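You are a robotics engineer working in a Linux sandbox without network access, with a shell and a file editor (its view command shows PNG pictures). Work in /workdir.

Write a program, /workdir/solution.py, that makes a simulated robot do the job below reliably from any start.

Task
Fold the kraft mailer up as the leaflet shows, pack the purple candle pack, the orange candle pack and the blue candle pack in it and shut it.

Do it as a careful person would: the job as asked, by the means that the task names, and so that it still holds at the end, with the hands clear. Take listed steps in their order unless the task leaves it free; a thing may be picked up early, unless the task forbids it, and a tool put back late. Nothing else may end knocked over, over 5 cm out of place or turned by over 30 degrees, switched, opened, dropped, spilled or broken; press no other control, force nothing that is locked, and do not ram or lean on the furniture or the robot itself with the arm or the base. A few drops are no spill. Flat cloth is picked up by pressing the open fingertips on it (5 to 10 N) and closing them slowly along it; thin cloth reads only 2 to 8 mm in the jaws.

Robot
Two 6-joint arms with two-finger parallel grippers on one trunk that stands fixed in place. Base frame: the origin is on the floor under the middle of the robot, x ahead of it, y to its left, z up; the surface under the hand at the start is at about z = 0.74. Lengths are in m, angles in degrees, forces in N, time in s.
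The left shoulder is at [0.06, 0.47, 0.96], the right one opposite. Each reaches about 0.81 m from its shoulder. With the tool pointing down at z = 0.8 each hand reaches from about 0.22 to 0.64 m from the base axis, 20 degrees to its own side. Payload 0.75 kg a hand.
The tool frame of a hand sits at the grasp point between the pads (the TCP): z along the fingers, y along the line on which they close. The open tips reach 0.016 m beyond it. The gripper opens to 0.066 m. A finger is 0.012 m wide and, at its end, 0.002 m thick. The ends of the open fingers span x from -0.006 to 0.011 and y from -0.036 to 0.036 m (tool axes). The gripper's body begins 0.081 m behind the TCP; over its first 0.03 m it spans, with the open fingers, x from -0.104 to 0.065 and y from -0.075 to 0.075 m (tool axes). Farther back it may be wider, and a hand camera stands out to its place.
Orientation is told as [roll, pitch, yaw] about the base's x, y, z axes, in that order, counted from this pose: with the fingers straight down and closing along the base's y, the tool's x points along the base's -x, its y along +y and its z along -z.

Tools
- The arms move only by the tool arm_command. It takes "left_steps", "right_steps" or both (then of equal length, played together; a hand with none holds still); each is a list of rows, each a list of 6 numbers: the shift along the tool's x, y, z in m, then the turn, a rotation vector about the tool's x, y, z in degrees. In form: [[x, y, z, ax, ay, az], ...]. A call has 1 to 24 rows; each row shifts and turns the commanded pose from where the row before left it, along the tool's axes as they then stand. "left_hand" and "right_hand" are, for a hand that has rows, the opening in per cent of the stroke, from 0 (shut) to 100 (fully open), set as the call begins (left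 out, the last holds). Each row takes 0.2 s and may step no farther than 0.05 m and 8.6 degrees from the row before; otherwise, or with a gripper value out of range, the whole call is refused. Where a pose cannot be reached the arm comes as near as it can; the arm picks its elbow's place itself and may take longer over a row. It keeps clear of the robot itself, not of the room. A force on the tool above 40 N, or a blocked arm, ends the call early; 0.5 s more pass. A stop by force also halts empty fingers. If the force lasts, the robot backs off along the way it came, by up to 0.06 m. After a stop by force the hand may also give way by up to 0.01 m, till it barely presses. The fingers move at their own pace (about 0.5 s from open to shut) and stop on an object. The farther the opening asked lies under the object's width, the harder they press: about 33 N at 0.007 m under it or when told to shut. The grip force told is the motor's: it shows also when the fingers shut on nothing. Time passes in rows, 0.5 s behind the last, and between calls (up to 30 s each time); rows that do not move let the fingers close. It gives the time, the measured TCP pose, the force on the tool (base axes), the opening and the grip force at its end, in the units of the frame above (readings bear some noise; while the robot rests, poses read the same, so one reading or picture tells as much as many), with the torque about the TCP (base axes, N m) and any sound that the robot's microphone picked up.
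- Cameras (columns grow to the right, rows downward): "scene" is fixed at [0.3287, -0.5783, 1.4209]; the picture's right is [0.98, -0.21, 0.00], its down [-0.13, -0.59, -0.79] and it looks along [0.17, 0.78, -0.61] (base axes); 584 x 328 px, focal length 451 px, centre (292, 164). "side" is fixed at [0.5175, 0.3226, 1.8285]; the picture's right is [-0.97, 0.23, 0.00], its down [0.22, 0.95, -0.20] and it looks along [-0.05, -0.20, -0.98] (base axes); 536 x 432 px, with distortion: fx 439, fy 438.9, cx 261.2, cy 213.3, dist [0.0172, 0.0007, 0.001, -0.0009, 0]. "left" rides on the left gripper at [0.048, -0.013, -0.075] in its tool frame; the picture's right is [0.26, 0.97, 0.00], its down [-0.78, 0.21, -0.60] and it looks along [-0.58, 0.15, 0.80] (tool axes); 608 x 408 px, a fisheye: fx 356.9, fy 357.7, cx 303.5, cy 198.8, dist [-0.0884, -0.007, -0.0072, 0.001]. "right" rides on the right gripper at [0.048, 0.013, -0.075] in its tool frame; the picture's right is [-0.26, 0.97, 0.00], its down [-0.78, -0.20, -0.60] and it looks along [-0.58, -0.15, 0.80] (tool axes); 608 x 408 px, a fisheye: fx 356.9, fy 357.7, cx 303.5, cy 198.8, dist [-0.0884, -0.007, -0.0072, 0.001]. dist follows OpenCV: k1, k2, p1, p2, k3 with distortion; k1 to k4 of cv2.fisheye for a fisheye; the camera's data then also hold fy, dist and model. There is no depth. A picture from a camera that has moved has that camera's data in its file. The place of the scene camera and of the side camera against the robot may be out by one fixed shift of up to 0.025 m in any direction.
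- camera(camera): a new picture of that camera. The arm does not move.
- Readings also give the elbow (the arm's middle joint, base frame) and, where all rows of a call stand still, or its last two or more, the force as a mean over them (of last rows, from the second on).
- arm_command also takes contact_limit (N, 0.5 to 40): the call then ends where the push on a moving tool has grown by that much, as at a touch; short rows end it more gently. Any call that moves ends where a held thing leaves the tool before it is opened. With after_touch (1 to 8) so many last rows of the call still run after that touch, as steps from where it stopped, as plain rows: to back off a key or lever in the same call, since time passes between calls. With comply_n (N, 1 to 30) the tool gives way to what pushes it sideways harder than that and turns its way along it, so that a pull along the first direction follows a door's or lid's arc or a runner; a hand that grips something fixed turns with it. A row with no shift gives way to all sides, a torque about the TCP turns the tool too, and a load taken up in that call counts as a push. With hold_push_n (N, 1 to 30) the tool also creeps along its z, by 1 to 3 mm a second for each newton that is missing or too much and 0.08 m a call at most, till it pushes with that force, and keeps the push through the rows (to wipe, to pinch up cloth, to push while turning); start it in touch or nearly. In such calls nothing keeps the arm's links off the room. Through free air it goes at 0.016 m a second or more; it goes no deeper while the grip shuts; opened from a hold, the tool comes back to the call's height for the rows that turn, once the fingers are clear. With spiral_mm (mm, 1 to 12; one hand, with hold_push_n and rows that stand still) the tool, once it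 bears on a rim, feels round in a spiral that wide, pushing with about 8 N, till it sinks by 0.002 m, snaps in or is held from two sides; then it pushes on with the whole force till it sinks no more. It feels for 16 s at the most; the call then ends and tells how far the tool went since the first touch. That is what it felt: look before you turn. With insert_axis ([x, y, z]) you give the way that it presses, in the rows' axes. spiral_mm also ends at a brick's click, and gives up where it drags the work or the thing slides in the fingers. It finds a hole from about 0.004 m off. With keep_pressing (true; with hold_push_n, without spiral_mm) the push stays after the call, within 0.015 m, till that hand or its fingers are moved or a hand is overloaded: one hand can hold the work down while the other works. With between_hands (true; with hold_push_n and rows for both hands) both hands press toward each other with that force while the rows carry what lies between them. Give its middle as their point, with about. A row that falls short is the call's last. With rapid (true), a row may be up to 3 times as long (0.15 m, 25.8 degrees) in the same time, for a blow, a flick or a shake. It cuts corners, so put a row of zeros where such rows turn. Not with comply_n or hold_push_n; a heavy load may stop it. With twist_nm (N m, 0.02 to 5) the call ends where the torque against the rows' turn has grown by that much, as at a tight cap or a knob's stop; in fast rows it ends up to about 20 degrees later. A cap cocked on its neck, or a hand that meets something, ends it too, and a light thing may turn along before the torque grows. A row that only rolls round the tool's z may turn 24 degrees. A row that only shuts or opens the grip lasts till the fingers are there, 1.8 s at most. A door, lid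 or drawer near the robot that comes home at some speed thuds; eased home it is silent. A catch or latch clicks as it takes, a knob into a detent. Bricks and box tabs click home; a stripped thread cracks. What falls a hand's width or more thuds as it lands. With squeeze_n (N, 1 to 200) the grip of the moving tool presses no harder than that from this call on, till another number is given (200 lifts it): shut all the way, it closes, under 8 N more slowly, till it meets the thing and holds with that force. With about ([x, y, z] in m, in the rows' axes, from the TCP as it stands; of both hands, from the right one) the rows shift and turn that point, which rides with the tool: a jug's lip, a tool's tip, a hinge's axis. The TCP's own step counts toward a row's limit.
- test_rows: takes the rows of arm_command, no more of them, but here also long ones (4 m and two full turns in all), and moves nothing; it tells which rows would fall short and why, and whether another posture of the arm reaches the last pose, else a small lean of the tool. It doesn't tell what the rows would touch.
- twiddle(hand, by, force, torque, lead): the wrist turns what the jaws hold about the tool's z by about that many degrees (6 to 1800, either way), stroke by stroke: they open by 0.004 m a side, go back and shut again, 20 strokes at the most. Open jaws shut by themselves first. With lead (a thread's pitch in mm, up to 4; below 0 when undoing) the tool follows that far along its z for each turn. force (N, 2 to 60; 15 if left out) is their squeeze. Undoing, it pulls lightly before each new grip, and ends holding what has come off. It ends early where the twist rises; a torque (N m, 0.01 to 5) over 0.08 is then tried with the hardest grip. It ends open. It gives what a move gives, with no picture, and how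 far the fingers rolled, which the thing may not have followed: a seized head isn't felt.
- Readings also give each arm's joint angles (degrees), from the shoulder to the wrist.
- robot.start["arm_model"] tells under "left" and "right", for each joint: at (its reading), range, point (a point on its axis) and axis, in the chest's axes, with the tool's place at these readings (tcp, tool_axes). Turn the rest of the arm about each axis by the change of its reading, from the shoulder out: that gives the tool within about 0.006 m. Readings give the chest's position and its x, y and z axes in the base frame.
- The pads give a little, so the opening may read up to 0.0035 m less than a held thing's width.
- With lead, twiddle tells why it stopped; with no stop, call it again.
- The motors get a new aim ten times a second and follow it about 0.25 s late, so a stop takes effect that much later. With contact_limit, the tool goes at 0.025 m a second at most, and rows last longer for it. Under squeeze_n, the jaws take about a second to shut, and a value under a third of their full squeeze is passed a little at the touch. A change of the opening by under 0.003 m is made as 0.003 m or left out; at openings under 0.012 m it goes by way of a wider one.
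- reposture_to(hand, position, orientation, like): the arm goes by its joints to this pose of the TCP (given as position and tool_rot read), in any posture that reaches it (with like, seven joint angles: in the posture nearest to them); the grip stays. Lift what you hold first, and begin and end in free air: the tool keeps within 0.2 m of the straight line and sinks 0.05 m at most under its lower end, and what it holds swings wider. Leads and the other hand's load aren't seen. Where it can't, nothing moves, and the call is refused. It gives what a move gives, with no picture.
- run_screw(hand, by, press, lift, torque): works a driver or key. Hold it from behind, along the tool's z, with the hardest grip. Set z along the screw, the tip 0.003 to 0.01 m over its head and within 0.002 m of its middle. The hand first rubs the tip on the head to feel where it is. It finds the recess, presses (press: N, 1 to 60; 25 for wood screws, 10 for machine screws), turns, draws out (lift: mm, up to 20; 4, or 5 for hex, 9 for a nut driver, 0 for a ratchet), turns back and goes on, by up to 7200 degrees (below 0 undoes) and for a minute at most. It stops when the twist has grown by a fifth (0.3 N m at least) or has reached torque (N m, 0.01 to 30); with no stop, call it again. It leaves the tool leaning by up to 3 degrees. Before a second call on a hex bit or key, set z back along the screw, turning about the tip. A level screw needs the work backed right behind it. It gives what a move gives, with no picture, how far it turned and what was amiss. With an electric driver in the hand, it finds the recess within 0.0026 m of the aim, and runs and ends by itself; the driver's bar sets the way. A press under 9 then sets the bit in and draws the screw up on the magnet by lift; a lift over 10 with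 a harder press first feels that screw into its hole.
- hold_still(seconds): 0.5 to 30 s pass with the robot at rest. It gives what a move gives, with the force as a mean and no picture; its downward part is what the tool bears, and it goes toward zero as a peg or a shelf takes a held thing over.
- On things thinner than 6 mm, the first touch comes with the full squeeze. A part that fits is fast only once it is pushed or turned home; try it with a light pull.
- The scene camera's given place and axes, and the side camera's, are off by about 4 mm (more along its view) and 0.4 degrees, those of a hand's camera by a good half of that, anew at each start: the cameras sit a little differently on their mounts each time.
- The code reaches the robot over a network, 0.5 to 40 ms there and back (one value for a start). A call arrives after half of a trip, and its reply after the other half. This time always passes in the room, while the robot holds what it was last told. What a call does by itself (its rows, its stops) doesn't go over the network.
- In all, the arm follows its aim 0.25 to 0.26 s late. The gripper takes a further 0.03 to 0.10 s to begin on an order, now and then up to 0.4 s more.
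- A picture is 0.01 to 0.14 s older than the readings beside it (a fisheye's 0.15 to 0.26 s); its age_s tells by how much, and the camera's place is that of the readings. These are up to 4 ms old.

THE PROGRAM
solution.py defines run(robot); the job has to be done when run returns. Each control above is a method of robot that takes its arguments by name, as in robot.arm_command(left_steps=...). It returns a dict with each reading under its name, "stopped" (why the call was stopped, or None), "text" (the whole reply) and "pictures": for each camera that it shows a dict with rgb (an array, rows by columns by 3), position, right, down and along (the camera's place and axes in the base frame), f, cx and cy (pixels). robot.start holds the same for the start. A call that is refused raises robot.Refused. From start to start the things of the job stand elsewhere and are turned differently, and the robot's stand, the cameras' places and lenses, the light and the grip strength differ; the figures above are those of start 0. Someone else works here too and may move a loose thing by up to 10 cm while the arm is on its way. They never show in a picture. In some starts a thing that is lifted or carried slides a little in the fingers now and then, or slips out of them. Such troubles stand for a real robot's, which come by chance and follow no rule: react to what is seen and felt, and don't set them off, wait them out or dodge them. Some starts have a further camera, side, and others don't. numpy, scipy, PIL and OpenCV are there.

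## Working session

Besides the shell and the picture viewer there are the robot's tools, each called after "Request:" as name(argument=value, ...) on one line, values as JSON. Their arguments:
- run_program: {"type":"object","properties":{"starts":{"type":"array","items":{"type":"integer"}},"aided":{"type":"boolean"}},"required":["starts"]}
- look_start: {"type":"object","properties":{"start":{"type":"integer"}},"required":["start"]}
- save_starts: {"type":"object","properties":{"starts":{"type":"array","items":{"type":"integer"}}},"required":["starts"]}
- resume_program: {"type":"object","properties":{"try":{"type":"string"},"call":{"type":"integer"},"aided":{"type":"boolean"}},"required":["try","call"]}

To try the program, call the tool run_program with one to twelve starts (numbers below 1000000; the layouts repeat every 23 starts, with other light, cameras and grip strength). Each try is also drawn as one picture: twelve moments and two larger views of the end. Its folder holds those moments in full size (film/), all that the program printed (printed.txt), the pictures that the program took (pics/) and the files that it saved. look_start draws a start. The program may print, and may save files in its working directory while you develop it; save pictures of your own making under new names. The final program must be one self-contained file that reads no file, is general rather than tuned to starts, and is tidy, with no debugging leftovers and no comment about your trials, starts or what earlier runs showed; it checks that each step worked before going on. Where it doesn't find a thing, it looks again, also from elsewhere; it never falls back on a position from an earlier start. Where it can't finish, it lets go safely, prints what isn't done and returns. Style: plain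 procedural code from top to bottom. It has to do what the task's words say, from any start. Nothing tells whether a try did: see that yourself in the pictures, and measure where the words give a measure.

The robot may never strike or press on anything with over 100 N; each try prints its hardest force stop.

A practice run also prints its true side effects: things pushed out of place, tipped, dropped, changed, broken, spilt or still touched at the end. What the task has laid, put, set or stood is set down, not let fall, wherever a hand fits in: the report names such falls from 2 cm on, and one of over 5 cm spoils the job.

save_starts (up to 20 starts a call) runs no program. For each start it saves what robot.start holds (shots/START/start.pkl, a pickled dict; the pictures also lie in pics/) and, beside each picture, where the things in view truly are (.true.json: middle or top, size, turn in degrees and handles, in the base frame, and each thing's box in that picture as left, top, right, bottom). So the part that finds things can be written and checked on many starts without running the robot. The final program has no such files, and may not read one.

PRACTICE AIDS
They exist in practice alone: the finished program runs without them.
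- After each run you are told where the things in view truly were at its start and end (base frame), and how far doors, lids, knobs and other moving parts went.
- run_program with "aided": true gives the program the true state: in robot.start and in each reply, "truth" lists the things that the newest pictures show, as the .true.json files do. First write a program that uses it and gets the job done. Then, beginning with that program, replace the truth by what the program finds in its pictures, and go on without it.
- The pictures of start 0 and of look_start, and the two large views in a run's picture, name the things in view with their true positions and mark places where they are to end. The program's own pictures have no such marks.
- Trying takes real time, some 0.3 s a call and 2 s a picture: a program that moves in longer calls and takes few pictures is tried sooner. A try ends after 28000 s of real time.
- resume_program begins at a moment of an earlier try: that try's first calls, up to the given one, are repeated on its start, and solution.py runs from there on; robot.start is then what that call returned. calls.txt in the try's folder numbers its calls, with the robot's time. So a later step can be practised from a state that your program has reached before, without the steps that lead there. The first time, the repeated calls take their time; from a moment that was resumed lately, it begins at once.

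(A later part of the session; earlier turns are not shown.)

Request:
run_program(starts=[33,63,36,35,30,44], aided=true)

```text
start 33: the program ran to its end; ended at 1736 s after 1150 calls; force stops 0; side effects: none; picture: runs/094_start33/film.png
truly, at the start (base frame, m): kraft mailer middle [0.437, 0.205, 0.741], turned -59.0 degrees; candle pack middle [0.315, -0.103, 0.787], turned -91.0 degrees; kraft mailer inside top [0.44, 0.207, 0.743], turned -59.0 degrees; candle pack middle [0.379, -0.104, 0.787], turned -91.0 degrees; candle pack middle [0.443, -0.105, 0.787], turned -91.0 degrees; order rack middle [0.379, -0.104, 0.756], turned -91.0 degrees; kraft mailer back wall middle [0.511, 0.25, 0.741], turned to -0.0 degrees (shut 90.0, open 0.0); kraft mailer front wall middle [0.363, 0.161, 0.741], turned to 0.0 degrees (shut 90.0, open 0.0); kraft mailer left outer wall middle [0.367, 0.322, 0.741], turned to -0.0 degrees (shut 90.0, open 0.0); kraft mailer left back ear middle [0.446, 0.355, 0.741], turned to 0.0 degrees (shut 90.0, open 0.0); kraft mailer left front ear middle [0.3, 0.267, 0.741], turned to -0.0 degrees (shut 90.0, open 0.0); kraft mailer left wall top middle [0.349, 0.352, 0.741], turned to 0.0 degrees (shut 90.0, open 0.0); kraft mailer right outer wall middle [0.507, 0.089, 0.741], turned to -0.0 degrees (shut 90.0, open 0.0); kraft mailer lid middle [0.584, 0.293, 0.741], turned to -0.0 degrees (shut 90.0, open 0.0); kraft mailer left inner wall middle [0.33, 0.383, 0.741], turned to 0.0 degrees (shut 90.0, open 0.0); kraft mailer right back ear middle [0.574, 0.143, 0.741], turned to 0.0 degrees (shut 90.0, open 0.0)
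truly, at the end (base frame, m): kraft mailer left wall top middle [0.392, 0.266, 0.806], turned to 90.8 degrees (shut 90.0, open 0.0); kraft mailer left lid wing middle [0.394, 0.256, 0.78], turned to 95.1 degrees (shut 90.0, open 0.0); kraft mailer right wall top middle [0.402, 0.066, 0.807], turned to 87.5 degrees (shut 90.0, open 0.0); kraft mailer left outer wall middle [0.392, 0.269, 0.774], turned to 89.6 degrees (shut 90.0, open 0.0); kraft mailer left inner wall middle [0.392, 0.262, 0.774], turned to 88.6 degrees (shut 90.0, open 0.0); kraft mailer lid middle [0.397, 0.166, 0.804], turned to 91.5 degrees (shut 90.0, open 0.0); kraft mailer right outer wall middle [0.402, 0.063, 0.774], turned to 89.6 degrees (shut 90.0, open 0.0); kraft mailer right lid wing middle [0.403, 0.076, 0.78], turned to 94.0 degrees (shut 90.0, open 0.0); kraft mailer right inner wall middle [0.402, 0.07, 0.775], turned to 91.8 degrees (shut 90.0, open 0.0); order rack middle [0.378, -0.104, 0.756], turned -91.0 degrees; kraft mailer front wall middle [0.343, 0.163, 0.774], turned to 89.4 degrees (shut 90.0, open 0.0); kraft mailer tuck flap middle [0.346, 0.163, 0.773], turned to 88.1 degrees (shut 90.0, open 0.0); kraft mailer back wall middle [0.45, 0.169, 0.774], turned to 91.0 degrees (shut 90.0, open 0.0); red t-shirt middle [0.67, -0.257, 0.767], its own corners (two of the hem, then the upper outer ends) [[0.644, -0.334, 0.745], [0.567, -0.18, 0.745], [0.695, -0.193, 0.745], [0.683, -0.278, 0.745]], the middle of its top edge [0.697, -0.19, 0.746], 19% lying open; plastic tray middle [0.65, -0.27, 0.758], turned -90.0 degrees
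truly, parts that move: kraft mailer back wall turns from 90 (shut) to 0 (open) degrees: -0 at the start, -0 to 144.3 on the way, 91 at the end; kraft mailer front wall turns from 90 (shut) to 0 (open) degrees: 0 at the start, 0 to 148.5 on the way, 89.4 at the end; kraft mailer left outer wall turns from 90 (shut) to 0 (open) degrees: -0 at the start, -0 to 90.6 on the way, 89.6 at the end; kraft mailer left back ear turns from 90 (shut) to 0 (open) degrees: 0 at the start, -37.7 to 161.5 on the way, 89.5 at the end; kraft mailer left front ear turns from 90 (shut) to 0 (open) degrees: -0 at the start, -29.2 to 172 on the way, 89.5 at the end; kraft mailer left wall top turns from 90 (shut) to 0 (open) degrees: 0 at the start, 0 to 98.8 on the way, 90.8 at the end; kraft mailer right outer wall turns from 90 (shut) to 0 (open) degrees: -0 at the start, -0.9 to 90.6 on the way, 89.6 at the end; kraft mailer lid turns from 90 (shut) to 0 (open) degrees: -0 at the start, -3 to 91.5 on the way, 91.5 at the end
The mailer is folded, packed and shut.

start 63: the program ran to its end; ended at 1700 s after 1227 calls; force stops 0; side effects: none; picture: runs/094_start63/film.png
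truly, at the start (base frame, m): kraft mailer middle [0.441, 0.218, 0.741], turned -66.0 degrees; candle pack middle [0.442, -0.203, 0.787], turned 46.0 degrees; kraft mailer inside top [0.445, 0.219, 0.743], turned -66.0 degrees; candle pack middle [0.396, -0.159, 0.787], turned 46.0 degrees; candle pack middle [0.35, -0.115, 0.787], turned 46.0 degrees; kraft mailer front wall middle [0.362, 0.183, 0.741], turned to 0.0 degrees (shut 90.0, open 0.0); kraft mailer right front ear middle [0.413, 0.07, 0.741], turned to -0.0 degrees (shut 90.0, open 0.0); kraft mailer left front ear middle [0.314, 0.297, 0.741], turned to -0.0 degrees (shut 90.0, open 0.0); order rack middle [0.396, -0.159, 0.756], turned 46.0 degrees; kraft mailer right outer wall middle [0.496, 0.093, 0.741], turned to -0.0 degrees (shut 90.0, open 0.0); kraft mailer right wall top middle [0.51, 0.06, 0.741], turned to 0.0 degrees (shut 90.0, open 0.0); kraft mailer left outer wall middle [0.387, 0.342, 0.741], turned to -0.0 degrees (shut 90.0, open 0.0); kraft mailer back wall middle [0.52, 0.252, 0.741], turned to -0.0 degrees (shut 90.0, open 0.0); kraft mailer right inner wall middle [0.524, 0.028, 0.741], turned to 0.0 degrees (shut 90.0, open 0.0); kraft mailer left wall top middle [0.372, 0.375, 0.741], turned to 0.0 degrees (shut 90.0, open 0.0); kraft mailer right back ear middle [0.569, 0.138, 0.741], turned to 0.0 degrees (shut 90.0, open 0.0)
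truly, at the end (base frame, m): kraft mailer left wall top middle [0.409, 0.251, 0.807], turned to 88.7 degrees (shut 90.0, open 0.0); kraft mailer left lid wing middle [0.41, 0.24, 0.78], turned to 97.1 degrees (shut 90.0, open 0.0); kraft mailer left outer wall middle [0.409, 0.255, 0.774], turned to 89.6 degrees (shut 90.0, open 0.0); kraft mailer left inner wall middle [0.409, 0.248, 0.775], turned to 90.7 degrees (shut 90.0, open 0.0); kraft mailer right wall top middle [0.395, 0.052, 0.806], turned to 92.8 degrees (shut 90.0, open 0.0); kraft mailer lid middle [0.403, 0.152, 0.804], turned to 91.4 degrees (shut 90.0, open 0.0); kraft mailer right outer wall middle [0.395, 0.048, 0.774], turned to 89.6 degrees (shut 90.0, open 0.0); kraft mailer right lid wing middle [0.397, 0.061, 0.78], turned to 92.3 degrees (shut 90.0, open 0.0); kraft mailer right inner wall middle [0.396, 0.055, 0.774], turned to 86.6 degrees (shut 90.0, open 0.0); kraft mailer front wall middle [0.348, 0.155, 0.774], turned to 89.2 degrees (shut 90.0, open 0.0); kraft mailer tuck flap middle [0.351, 0.155, 0.773], turned to 88.3 degrees (shut 90.0, open 0.0); kraft mailer back wall middle [0.455, 0.148, 0.774], turned to 91.2 degrees (shut 90.0, open 0.0); order rack middle [0.396, -0.159, 0.756], turned 46.0 degrees
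truly, parts that move: kraft mailer front wall turns from 90 (shut) to 0 (open) degrees: 0 at the start, 0 to 148 on the way, 89.2 at the end; kraft mailer right front ear turns from 90 (shut) to 0 (open) degrees: -0 at the start, -27.8 to 172 on the way, 89.5 at the end; kraft mailer left front ear turns from 90 (shut) to 0 (open) degrees: -0 at the start, -27.8 to 172 on the way, 89.5 at the end; kraft mailer right outer wall turns from 90 (shut) to 0 (open) degrees: -0 at the start, -1.2 to 90.7 on the way, 89.6 at the end; kraft mailer right wall top turns from 90 (shut) to 0 (open) degrees: 0 at the start, 0 to 99.1 on the way, 92.8 at the end; kraft mailer left outer wall turns from 90 (shut) to 0 (open) degrees: -0 at the start, -0 to 90.7 on the way, 89.6 at the end; kraft mailer back wall turns from 90 (shut) to 0 (open) degrees: -0 at the start, -0 to 150.5 on the way, 91.2 at the end; kraft mailer right inner wall turns from 90 (shut) to 0 (open) degrees: 0 at the start, 0 to 113.3 on the way, 86.6 at the end
The mailer is folded, packed and shut.

start 36: the program ran to its end; ended at 1664 s after 1096 calls; force stops 0; side effects: none; picture: runs/094_start36/film.png
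truly, at the start (base frame, m): kraft mailer middle [0.425, 0.197, 0.741], turned -64.0 degrees; candle pack middle [0.312, -0.098, 0.787], turned -95.0 degrees; kraft mailer inside top [0.428, 0.199, 0.743], turned -64.0 degrees; candle pack middle [0.376, -0.103, 0.787], turned -95.0 degrees; candle pack middle [0.44, -0.109, 0.787], turned -95.0 degrees; kraft mailer left outer wall middle [0.366, 0.32, 0.741], turned to -0.0 degrees (shut 90.0, open 0.0); order rack middle [0.376, -0.103, 0.756], turned -95.0 degrees; kraft mailer left front ear middle [0.294, 0.272, 0.741], turned to -0.0 degrees (shut 90.0, open 0.0); kraft mailer front wall middle [0.347, 0.16, 0.741], turned to 0.0 degrees (shut 90.0, open 0.0); kraft mailer left wall top middle [0.35, 0.352, 0.741], turned to 0.0 degrees (shut 90.0, open 0.0); kraft mailer left back ear middle [0.448, 0.346, 0.741], turned to 0.0 degrees (shut 90.0, open 0.0); kraft mailer left inner wall middle [0.335, 0.384, 0.741], turned to 0.0 degrees (shut 90.0, open 0.0); kraft mailer back wall middle [0.503, 0.235, 0.741], turned to -0.0 degrees (shut 90.0, open 0.0); kraft mailer left lid wing middle [0.529, 0.376, 0.741], turned to 0.0 degrees (shut 90.0, open 0.0); kraft mailer right front ear middle [0.402, 0.049, 0.741], turned to -0.0 degrees (shut 90.0, open 0.0); kraft mailer right outer wall middle [0.484, 0.075, 0.741], turned to -0.0 degrees (shut 90.0, open 0.0)
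truly, at the end (base frame, m): kraft mailer left wall top middle [0.424, 0.251, 0.806], turned to 90.9 degrees (shut 90.0, open 0.0); kraft mailer right wall top middle [0.409, 0.051, 0.806], turned to 92.6 degrees (shut 90.0, open 0.0); kraft mailer left lid wing middle [0.425, 0.24, 0.78], turned to 96.3 degrees (shut 90.0, open 0.0); kraft mailer left outer wall middle [0.424, 0.254, 0.774], turned to 89.6 degrees (shut 90.0, open 0.0); kraft mailer left inner wall middle [0.424, 0.247, 0.774], turned to 88.5 degrees (shut 90.0, open 0.0); kraft mailer lid middle [0.417, 0.151, 0.804], turned to 91.4 degrees (shut 90.0, open 0.0); kraft mailer right outer wall middle [0.408, 0.048, 0.774], turned to 89.6 degrees (shut 90.0, open 0.0); kraft mailer right lid wing middle [0.411, 0.061, 0.78], turned to 94.7 degrees (shut 90.0, open 0.0); kraft mailer right inner wall middle [0.409, 0.055, 0.774], turned to 86.8 degrees (shut 90.0, open 0.0); order rack middle [0.375, -0.103, 0.756], turned -95.0 degrees; kraft mailer front wall middle [0.362, 0.155, 0.774], turned to 89.2 degrees (shut 90.0, open 0.0); kraft mailer tuck flap middle [0.365, 0.155, 0.773], turned to 88.2 degrees (shut 90.0, open 0.0); kraft mailer back wall middle [0.47, 0.147, 0.774], turned to 91.2 degrees (shut 90.0, open 0.0); red t-shirt middle [0.67, -0.257, 0.767], its own corners (two of the hem, then the upper outer ends) [[0.644, -0.334, 0.745], [0.567, -0.18, 0.745], [0.695, -0.193, 0.745], [0.683, -0.278, 0.745]], the middle of its top edge [0.697, -0.19, 0.746], 19% lying open; plastic tray middle [0.65, -0.27, 0.758], turned -90.0 degrees
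truly, parts that move: kraft mailer left outer wall turns from 90 (shut) to 0 (open) degrees: -0 at the start, -0 to 90.6 on the way, 89.6 at the end; kraft mailer left front ear turns from 90 (shut) to 0 (open) degrees: -0 at the start, -27.8 to 172 on the way, 89.5 at the end; kraft mailer front wall turns from 90 (shut) to 0 (open) degrees: 0 at the start, 0 to 148 on the way, 89.2 at the end; kraft mailer left wall top turns from 90 (shut) to 0 (open) degrees: 0 at the start, 0 to 98.7 on the way, 90.9 at the end; kraft mailer left back ear turns from 90 (shut) to 0 (open) degrees: 0 at the start, -40.4 to 161.2 on the way, 89.5 at the end; kraft mailer left inner wall turns from 90 (shut) to 0 (open) degrees: 0 at the start, 0 to 110 on the way, 88.5 at the end; kraft mailer back wall turns from 90 (shut) to 0 (open) degrees: -0 at the start, -0 to 151.3 on the way, 91.2 at the end; kraft mailer left lid wing turns from 90 (shut) to 0 (open) degrees: 0 at the start, -17.9 to 166.2 on the way, 96.3 at the end
The mailer is folded, packed and shut.

start 35: the program ran to its end; ended at 1766 s after 1264 calls; force stops 0; side effects: none; picture: runs/094_start35/film.png
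truly, at the start (base frame, m): kraft mailer middle [0.398, 0.108, 0.741], turned -59.0 degrees; candle pack middle [0.369, -0.212, 0.787], turned -88.0 degrees; kraft mailer inside top [0.401, 0.11, 0.743], turned -59.0 degrees; candle pack middle [0.433, -0.211, 0.787], turned -88.0 degrees; candle pack middle [0.497, -0.209, 0.787], turned -88.0 degrees; order rack middle [0.433, -0.211, 0.756], turned -88.0 degrees; kraft mailer front wall middle [0.323, 0.064, 0.741], turned to 0.0 degrees (shut 90.0, open 0.0); kraft mailer right front ear middle [0.387, -0.042, 0.741], turned to -0.0 degrees (shut 90.0, open 0.0); kraft mailer left front ear middle [0.261, 0.171, 0.741], turned to -0.0 degrees (shut 90.0, open 0.0); kraft mailer left outer wall middle [0.328, 0.225, 0.741], turned to -0.0 degrees (shut 90.0, open 0.0); kraft mailer right wall top middle [0.485, -0.04, 0.741], turned to 0.0 degrees (shut 90.0, open 0.0); kraft mailer right inner wall middle [0.503, -0.07, 0.741], turned to 0.0 degrees (shut 90.0, open 0.0); kraft mailer left wall top middle [0.31, 0.256, 0.741], turned to -0.0 degrees (shut 90.0, open 0.0); kraft mailer right outer wall middle [0.467, -0.009, 0.741], turned to -0.0 degrees (shut 90.0, open 0.0); kraft mailer left inner wall middle [0.292, 0.286, 0.741], turned to 0.0 degrees (shut 90.0, open 0.0); kraft mailer back wall middle [0.472, 0.152, 0.741], turned to -0.0 degrees (shut 90.0, open 0.0)
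truly, at the end (base frame, m): kraft mailer left wall top middle [0.393, 0.259, 0.807], turned to 89.0 degrees (shut 90.0, open 0.0); kraft mailer right wall top middle [0.395, 0.059, 0.807], turned to 89.8 degrees (shut 90.0, open 0.0); kraft mailer left lid wing middle [0.394, 0.249, 0.78], turned to 95.0 degrees (shut 90.0, open 0.0); kraft mailer left outer wall middle [0.393, 0.263, 0.774], turned to 89.6 degrees (shut 90.0, open 0.0); kraft mailer left inner wall middle [0.393, 0.255, 0.775], turned to 90.4 degrees (shut 90.0, open 0.0); kraft mailer lid middle [0.394, 0.159, 0.804], turned to 91.5 degrees (shut 90.0, open 0.0); kraft mailer right outer wall middle [0.395, 0.056, 0.774], turned to 89.6 degrees (shut 90.0, open 0.0); kraft mailer right lid wing middle [0.396, 0.069, 0.78], turned to 95.2 degrees (shut 90.0, open 0.0); kraft mailer right inner wall middle [0.395, 0.063, 0.775], turned to 89.5 degrees (shut 90.0, open 0.0); kraft mailer front wall middle [0.339, 0.159, 0.774], turned to 89.4 degrees (shut 90.0, open 0.0); kraft mailer tuck flap middle [0.342, 0.159, 0.773], turned to 88.1 degrees (shut 90.0, open 0.0); kraft mailer back wall middle [0.447, 0.159, 0.774], turned to 91.0 degrees (shut 90.0, open 0.0); order rack middle [0.431, -0.211, 0.756], turned -89.0 degrees
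truly, parts that move: kraft mailer front wall turns from 90 (shut) to 0 (open) degrees: 0 at the start, 0 to 147.4 on the way, 89.4 at the end; kraft mailer right front ear turns from 90 (shut) to 0 (open) degrees: -0 at the start, -25.9 to 172 on the way, 89.5 at the end; kraft mailer left front ear turns from 90 (shut) to 0 (open) degrees: -0 at the start, -27.5 to 172 on the way, 89.5 at the end; kraft mailer left outer wall turns from 90 (shut) to 0 (open) degrees: -0 at the start, -0 to 90.7 on the way, 89.6 at the end; kraft mailer right wall top turns from 90 (shut) to 0 (open) degrees: 0 at the start, -0.3 to 98.5 on the way, 89.8 at the end; kraft mailer right inner wall turns from 90 (shut) to 0 (open) degrees: 0 at the start, 0 to 111.5 on the way, 89.5 at the end; kraft mailer left wall top turns from 90 (shut) to 0 (open) degrees: -0 at the start, -0 to 98.2 on the way, 89 at the end; kraft mailer right outer wall turns from 90 (shut) to 0 (open) degrees: -0 at the start, -0.6 to 90.7 on the way, 89.6 at the end
The mailer is folded, packed and shut.

start 30: the program ran to its end; ended at 1780 s after 1309 calls; force stops 0; side effects: none; picture: runs/094_start30/film.png
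truly, at the start (base frame, m): kraft mailer middle [0.333, 0.185, 0.741], turned -109.0 degrees; candle pack middle [0.306, -0.174, 0.787], turned -79.0 degrees; kraft mailer inside top [0.337, 0.184, 0.743], turned -109.0 degrees; candle pack middle [0.369, -0.162, 0.787], turned -79.0 degrees; candle pack middle [0.432, -0.149, 0.787], turned -79.0 degrees; order rack middle [0.369, -0.162, 0.756], turned -79.0 degrees; kraft mailer right lid wing middle [0.459, 0.02, 0.741], turned to 0.0 degrees (shut 90.0, open 0.0); kraft mailer right back ear middle [0.374, 0.041, 0.741], turned to 0.0 degrees (shut 90.0, open 0.0); kraft mailer right inner wall middle [0.267, -0.011, 0.741], turned to 0.0 degrees (shut 90.0, open 0.0); kraft mailer right wall top middle [0.278, 0.023, 0.741], turned to 0.0 degrees (shut 90.0, open 0.0); kraft mailer right outer wall middle [0.29, 0.057, 0.741], turned to -0.0 degrees (shut 90.0, open 0.0); kraft mailer back wall middle [0.416, 0.157, 0.741], turned to -0.0 degrees (shut 90.0, open 0.0); kraft mailer right front ear middle [0.213, 0.095, 0.741], turned to -0.0 degrees (shut 90.0, open 0.0); kraft mailer front wall middle [0.252, 0.213, 0.741], turned to -0.0 degrees (shut 90.0, open 0.0); kraft mailer lid middle [0.496, 0.13, 0.741], turned to -0.0 degrees (shut 90.0, open 0.0); kraft mailer left back ear middle [0.454, 0.275, 0.741], turned to 0.0 degrees (shut 90.0, open 0.0)
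truly, at the end (base frame, m): kraft mailer middle [0.433, 0.171, 0.741], turned -86.0 degrees; candle pack middle [0.436, 0.187, 0.751], turned -1.0 degrees; candle pack middle [0.438, 0.193, 0.768], turned -3.0 degrees; candle pack middle [0.437, 0.192, 0.784], turned -3.0 degrees; kraft mailer tuck flap middle [0.396, 0.168, 0.905], turned to 5.1 degrees (shut 90.0, open 0.0); kraft mailer left lid wing middle [0.426, 0.26, 0.83], turned to 96.0 degrees (shut 90.0, open 0.0); kraft mailer left wall top middle [0.425, 0.271, 0.807], turned to 86.6 degrees (shut 90.0, open 0.0); kraft mailer right lid wing middle [0.44, 0.081, 0.83], turned to 94.1 degrees (shut 90.0, open 0.0); kraft mailer lid middle [0.451, 0.172, 0.846], turned to 40.8 degrees (shut 90.0, open 0.0); kraft mailer right wall top middle [0.44, 0.071, 0.806], turned to 92.0 degrees (shut 90.0, open 0.0); kraft mailer left outer wall middle [0.425, 0.274, 0.774], turned to 89.6 degrees (shut 90.0, open 0.0); kraft mailer left inner wall middle [0.425, 0.267, 0.775], turned to 92.8 degrees (shut 90.0, open 0.0); kraft mailer right outer wall middle [0.44, 0.068, 0.774], turned to 89.6 degrees (shut 90.0, open 0.0); kraft mailer right inner wall middle [0.44, 0.075, 0.774], turned to 87.4 degrees (shut 90.0, open 0.0); kraft mailer front wall middle [0.378, 0.167, 0.774], turned to 89.5 degrees (shut 90.0, open 0.0); kraft mailer back wall middle [0.486, 0.175, 0.774], turned to 90.6 degrees (shut 90.0, open 0.0)
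truly, parts that move: kraft mailer right lid wing turns from 90 (shut) to 0 (open) degrees: 0 at the start, 0 to 165.2 on the way, 94.1 at the end; kraft mailer right back ear turns from 90 (shut) to 0 (open) degrees: 0 at the start, -35.7 to 172 on the way, 89.5 at the end; kraft mailer right inner wall turns from 90 (shut) to 0 (open) degrees: 0 at the start, 0 to 112.5 on the way, 87.4 at the end; kraft mailer right wall top turns from 90 (shut) to 0 (open) degrees: 0 at the start, -0.4 to 99.1 on the way, 92 at the end; kraft mailer right outer wall turns from 90 (shut) to 0 (open) degrees: -0 at the start, -2.5 to 90.6 on the way, 89.6 at the end; kraft mailer back wall turns from 90 (shut) to 0 (open) degrees: -0 at the start, -0.1 to 150.2 on the way, 90.6 at the end; kraft mailer right front ear turns from 90 (shut) to 0 (open) degrees: -0 at the start, -26.1 to 172 on the way, 89.5 at the end; kraft mailer front wall turns from 90 (shut) to 0 (open) degrees: -0 at the start, -0.4 to 147.4 on the way, 89.5 at the end
Trouble with shutting the lid: the tuck flap has missed the mailer.
Trouble with shutting the lid: the tuck flap has missed the mailer.
Trouble with standing the lid up: the right hand finds no room to work.
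Trouble with standing the lid up: the right hand finds no room to work.
Trouble with standing the lid up: the right hand finds no room to work.
Trouble with shutting the lid: standing the lid up did not work.
Trouble with standing the lid up: the right hand finds no room to work.
Trouble with standing the lid up: the right hand finds no room to work.
Trouble with standing the lid up: the right hand finds no room to work.
Trouble with shutting the lid: standing the lid up did not work.
Stopped, because shutting the lid did not work. Not done: shutting the lid.

start 44: the program ran to its end; ended at 1606 s after 1084 calls; force stops 0; side effects: none; picture: runs/094_start44/film.png
truly, at the start (base frame, m): kraft mailer middle [0.338, 0.256, 0.741], turned -67.0 degrees; candle pack middle [0.283, -0.106, 0.787], turned -94.0 degrees; kraft mailer inside top [0.341, 0.258, 0.743], turned -67.0 degrees; candle pack middle [0.347, -0.11, 0.787], turned -94.0 degrees; candle pack middle [0.411, -0.115, 0.787], turned -94.0 degrees; order rack middle [0.347, -0.11, 0.756], turned -94.0 degrees; kraft mailer right inner wall middle [0.42, 0.066, 0.741], turned to 0.0 degrees (shut 90.0, open 0.0); kraft mailer front wall middle [0.258, 0.222, 0.741], turned to 0.0 degrees (shut 90.0, open 0.0); kraft mailer back wall middle [0.417, 0.291, 0.741], turned to -0.0 degrees (shut 90.0, open 0.0); kraft mailer right wall top middle [0.406, 0.098, 0.741], turned to 0.0 degrees (shut 90.0, open 0.0); kraft mailer right front ear middle [0.309, 0.109, 0.741], turned to -0.0 degrees (shut 90.0, open 0.0); kraft mailer right outer wall middle [0.391, 0.131, 0.741], turned to -0.0 degrees (shut 90.0, open 0.0); kraft mailer right back ear middle [0.465, 0.176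, 0.741], turned to 0.0 degrees (shut 90.0, open 0.0); kraft mailer left outer wall middle [0.284, 0.381, 0.741], turned to -0.0 degrees (shut 90.0, open 0.0); kraft mailer left front ear middle [0.21, 0.336, 0.741], turned to -0.0 degrees (shut 90.0, open 0.0); kraft mailer left back ear middle [0.367, 0.404, 0.741], turned to 0.0 degrees (shut 90.0, open 0.0)
truly, at the end (base frame, m): kraft mailer left wall top middle [0.411, 0.256, 0.806], turned to 91.0 degrees (shut 90.0, open 0.0); kraft mailer right wall top middle [0.395, 0.057, 0.806], turned to 91.7 degrees (shut 90.0, open 0.0); kraft mailer left lid wing middle [0.411, 0.246, 0.78], turned to 94.2 degrees (shut 90.0, open 0.0); kraft mailer left outer wall middle [0.411, 0.26, 0.774], turned to 89.6 degrees (shut 90.0, open 0.0); kraft mailer left inner wall middle [0.41, 0.253, 0.774], turned to 88.4 degrees (shut 90.0, open 0.0); kraft mailer lid middle [0.403, 0.156, 0.804], turned to 91.5 degrees (shut 90.0, open 0.0); kraft mailer right outer wall middle [0.394, 0.053, 0.774], turned to 89.6 degrees (shut 90.0, open 0.0); kraft mailer right lid wing middle [0.397, 0.067, 0.78], turned to 95.2 degrees (shut 90.0, open 0.0); kraft mailer right inner wall middle [0.395, 0.06, 0.774], turned to 87.7 degrees (shut 90.0, open 0.0); order rack middle [0.347, -0.11, 0.756], turned -94.0 degrees; kraft mailer front wall middle [0.348, 0.161, 0.774], turned to 89.4 degrees (shut 90.0, open 0.0); kraft mailer tuck flap middle [0.351, 0.161, 0.773], turned to 88.1 degrees (shut 90.0, open 0.0); kraft mailer back wall middle [0.456, 0.152, 0.774], turned to 91.0 degrees (shut 90.0, open 0.0); red t-shirt middle [0.67, -0.257, 0.767], its own corners (two of the hem, then the upper outer ends) [[0.644, -0.334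, 0.745], [0.567, -0.179, 0.745], [0.696, -0.192, 0.745], [0.683, -0.278, 0.745]], the middle of its top edge [0.697, -0.19, 0.746], 19% lying open; plastic tray middle [0.65, -0.27, 0.758], turned -90.0 degrees
truly, parts that move: kraft mailer right inner wall turns from 90 (shut) to 0 (open) degrees: 0 at the start, 0 to 114.5 on the way, 87.7 at the end; kraft mailer front wall turns from 90 (shut) to 0 (open) degrees: 0 at the start, 0 to 146.6 on the way, 89.4 at the end; kraft mailer back wall turns from 90 (shut) to 0 (open) degrees: -0 at the start, -0 to 139.5 on the way, 91 at the end; kraft mailer right wall top turns from 90 (shut) to 0 (open) degrees: 0 at the start, 0 to 98.8 on the way, 91.7 at the end; kraft mailer right front ear turns from 90 (shut) to 0 (open) degrees: -0 at the start, -23.9 to 172 on the way, 89.5 at the end; kraft mailer right outer wall turns from 90 (shut) to 0 (open) degrees: -0 at the start, -2.4 to 90.6 on the way, 89.6 at the end; kraft mailer right back ear turns from 90 (shut) to 0 (open) degrees: 0 at the start, -38.9 to 172 on the way, 89.5 at the end; kraft mailer left outer wall turns from 90 (shut) to 0 (open) degrees: -0 at the start, -0 to 90.5 on the way, 89.6 at the end
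The mailer is folded, packed and shut.
```

```bash
cd /workdir; for s in 33 63 44 36 35 30; do echo "== $s: $(sed -n '/MARK tuck/,$p' runs/094_start$s/out.txt | grep -E "~sweep|~ *\(|LOOK|PRINT|sweep" | grep -v " l [-0-9]" | sed -E 's/.*PRINT (.{30}).*/[\1]/; s/.*LOOK.*(li=[^ ]*) *(tu=[^ ]*)?.*/L \1 \2/; s/.*~(sweep )?([0-9/]*) .*\) */\2 /; s/[LR](to|in|wi)[*]?=[^ ]* *//g; s/(ba|fr)=[^ ]* //g' | tr '\n' ';' | cut -c1-700)"; done; for s in 33 63 44 36 35 30; do echo $s $(grep " packs " runs/094_start$s/out.txt | sed 's/.*packs//; s/ t180//g; s/ t0//g' | tr '\n' '|'); done
```

```text
== 33: L li=1/1 tu=48/50; li=1 tu=50 ; li=2 tu=50 ; li=8 tu=59 ; li=12 tu=76 ; li=19 tu=94 ; li=27 tu=107 ;L li=35/34 tu=118/122;L li=56/54 tu=112/123; li=71 tu=115 ; li=92 tu=88 ;L li=90/92 tu=88/88;[The mailer is folded, packed a];
== 63: L li=1/1 tu=47/48; li=1 tu=48 ; li=2 tu=49 ; li=8 tu=58 ; li=12 tu=74 ; li=19 tu=92 ; li=27 tu=108 ;L li=37/35 tu=116/115;L li=63/63 tu=101/115; li=70 tu=107 ; li=91 tu=88 ;L li=88/91 tu=99/88;[The mailer is folded, packed a];
== 44: L li=2/1 tu=47/49; li=1 tu=49 ; li=1 tu=49 ; li=7 tu=56 ; li=12 tu=73 ; li=19 tu=92 ; li=27 tu=108 ;L li=42/37 tu=116/117;L li=66/63 tu=115/114; li=71 tu=104 ; li=92 tu=88 ;L li=91/92 tu=71/88;[The mailer is folded, packed a];
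== 36: L li=2/1 tu=40/42; li=1 tu=42 ; li=2 tu=42 ; li=9 tu=50 ; li=16 tu=67 ; li=23 tu=86 ; li=32 tu=103 ;L li=42/42 tu=111/111;L li=61/60 tu=109/109; li=72 tu=103 ; li=91 tu=88 ;L li=90/91 tu=89/88;[The mailer is folded, packed a];
== 35: L li=2/1 tu=50/51; li=1 tu=51 ; li=1 tu=51 ; li=7 tu=59 ; li=11 tu=75 ; li=19 tu=92 ; li=26 tu=108 ;L li=36/33 tu=120/122;L li=61/58 tu=118/121; li=69 tu=111 ; li=92 tu=88 ;L li=88/92 tu=90/88;[The mailer is folded, packed a];
== 30: L li=1/1 tu=45/34; li=1 tu=34 ; li=5 tu=34 ; li=11 tu=45 ; li=22 tu=45 ; li=38 tu=37 ; li=50 tu=32 ;L li=60/60 tu=121/-1;[Trouble with shutting the lid:];L li=32/33 tu=19/19;L li=8/2 tu=5;L li=4/4 tu=51/52;L li=4/4 tu=50/52; li=4 tu=52 ; li=4 tu=52 ; li=11 tu=53 ; li=21 tu=54 ; li=36 tu=55 ; li=49 tu=52 ;L li=51/64 tu=95/13;L li=79/79 tu=114/-19;[Trouble with shutting the lid:];L li=40/41 tu=4/5;[Trouble with standing the lid ];L li=40/41 tu=4/5;[Trouble with standing the lid ];L li=40/41 tu=5/5;[Trouble with standing the lid ];L li=40/41 tu=5/5;[Trouble with shutting the lid:];L li=40/41 tu=3/5;[Trouble with standing the lid ];L li=40/41 tu=4/5;[Trouble with standing the lid ];L li=40/41 tu
33 (-28 9 11 y84)| (-27 11 11 y85)| (-27 11 11 y85) (-30 9 28 y-94)| (-27 11 11 y86) (-29 11 28 y-91)| (-26 11 11 y86) (-28 13 28 y-91) (-31 7 44 y-95)| (-26 11 11 y86) (-28 12 28 y-91) (-30 12 44 y-94)|
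63 (-26 10 11 y-96)| (-24 11 11 y-93)| (-25 11 11 y-93) (-30 10 28 y-93)| (-24 12 11 y-93) (-28 12 28 y-90)| (-24 12 11 y-93) (-29 12 28 y-91) (-26 9 44 y-93)| (-23 12 11 y-93) (-28 13 28 y-90) (-21 13 44 y-90)|
44 (-31 11 11 y-96)| (-29 12 11 y-93)| (-29 8 28 y-95) (-29 12 11 y-93)| (-26 13 28 y-92) (-28 13 11 y-92)| (-26 11 44 y-96) (-26 12 28 y-92) (-27 13 11 y-92)| (-22 13 44 y-90) (-24 12 28 y-91) (-26 12 11 y-91)|
36 (-30 -2 11 y-94)| (-24 12 11 y-94)| (-28 9 28 y-95) (-24 12 11 y-94)| (-26 13 28 y-93) (-24 12 11 y-94)| (-25 -3 44 y-93) (-26 13 28 y-93) (-24 12 11 y-94)| (-22 12 44 y-93) (-26 12 28 y-93) (-24 12 11 y-94)|
35 (-24 -2 11 y85)| (-20 11 11 y84)| (-20 11 11 y84) (-26 7 28 y87)| (-19 11 11 y84) (-24 13 28 y88)| (-20 11 11 y84) (-24 13 28 y88) (-31 -1 44 y82)| (-19 11 11 y84) (-24 13 28 y89) (-27 12 44 y85)|
30 (-19 -3 11 y86)| (-14 10 11 y85)| (-14 10 11 y85) (-22 5 28 y83)| (-14 9 11 y86) (-20 11 28 y83)| (-14 9 11 y86) (-20 11 28 y83) (-22 -6 44 y84)| (-14 9 11 y86) (-19 11 28 y84) (-18 9 44 y83)|
```

```bash
cd /workdir && cat dev/final.py && wc -l src/*.py && python3 dev/final.py && wc solution.py && python3 -c "import solution"
```

```text
"""builds the tidy solution.py from the sources"""
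import glob,re,sys
src=''.join(open(f).read() for f in sorted(glob.glob('/workdir/src/[a-y]_*.py')))
out=[l for l in src.split('\n') if not re.match(r'\s+(say|snap|allfolds|note_option|note_failure|mark|true_packs)\(',l)]
text='\n'.join(out);compile(text,'s','exec');open(sys.argv[1] if len(sys.argv)>1 else '/workdir/solution.py','w').write(text)
  274 src/a_geom.py
  334 src/b_motion.py
  284 src/c_see.py
  247 src/c_tune.py
  542 src/d_fold.py
  143 src/e_lid.py
  114 src/f_pack.py
  291 src/g_main.py
 2229 total
 2174 12889 98238 solution.py
```

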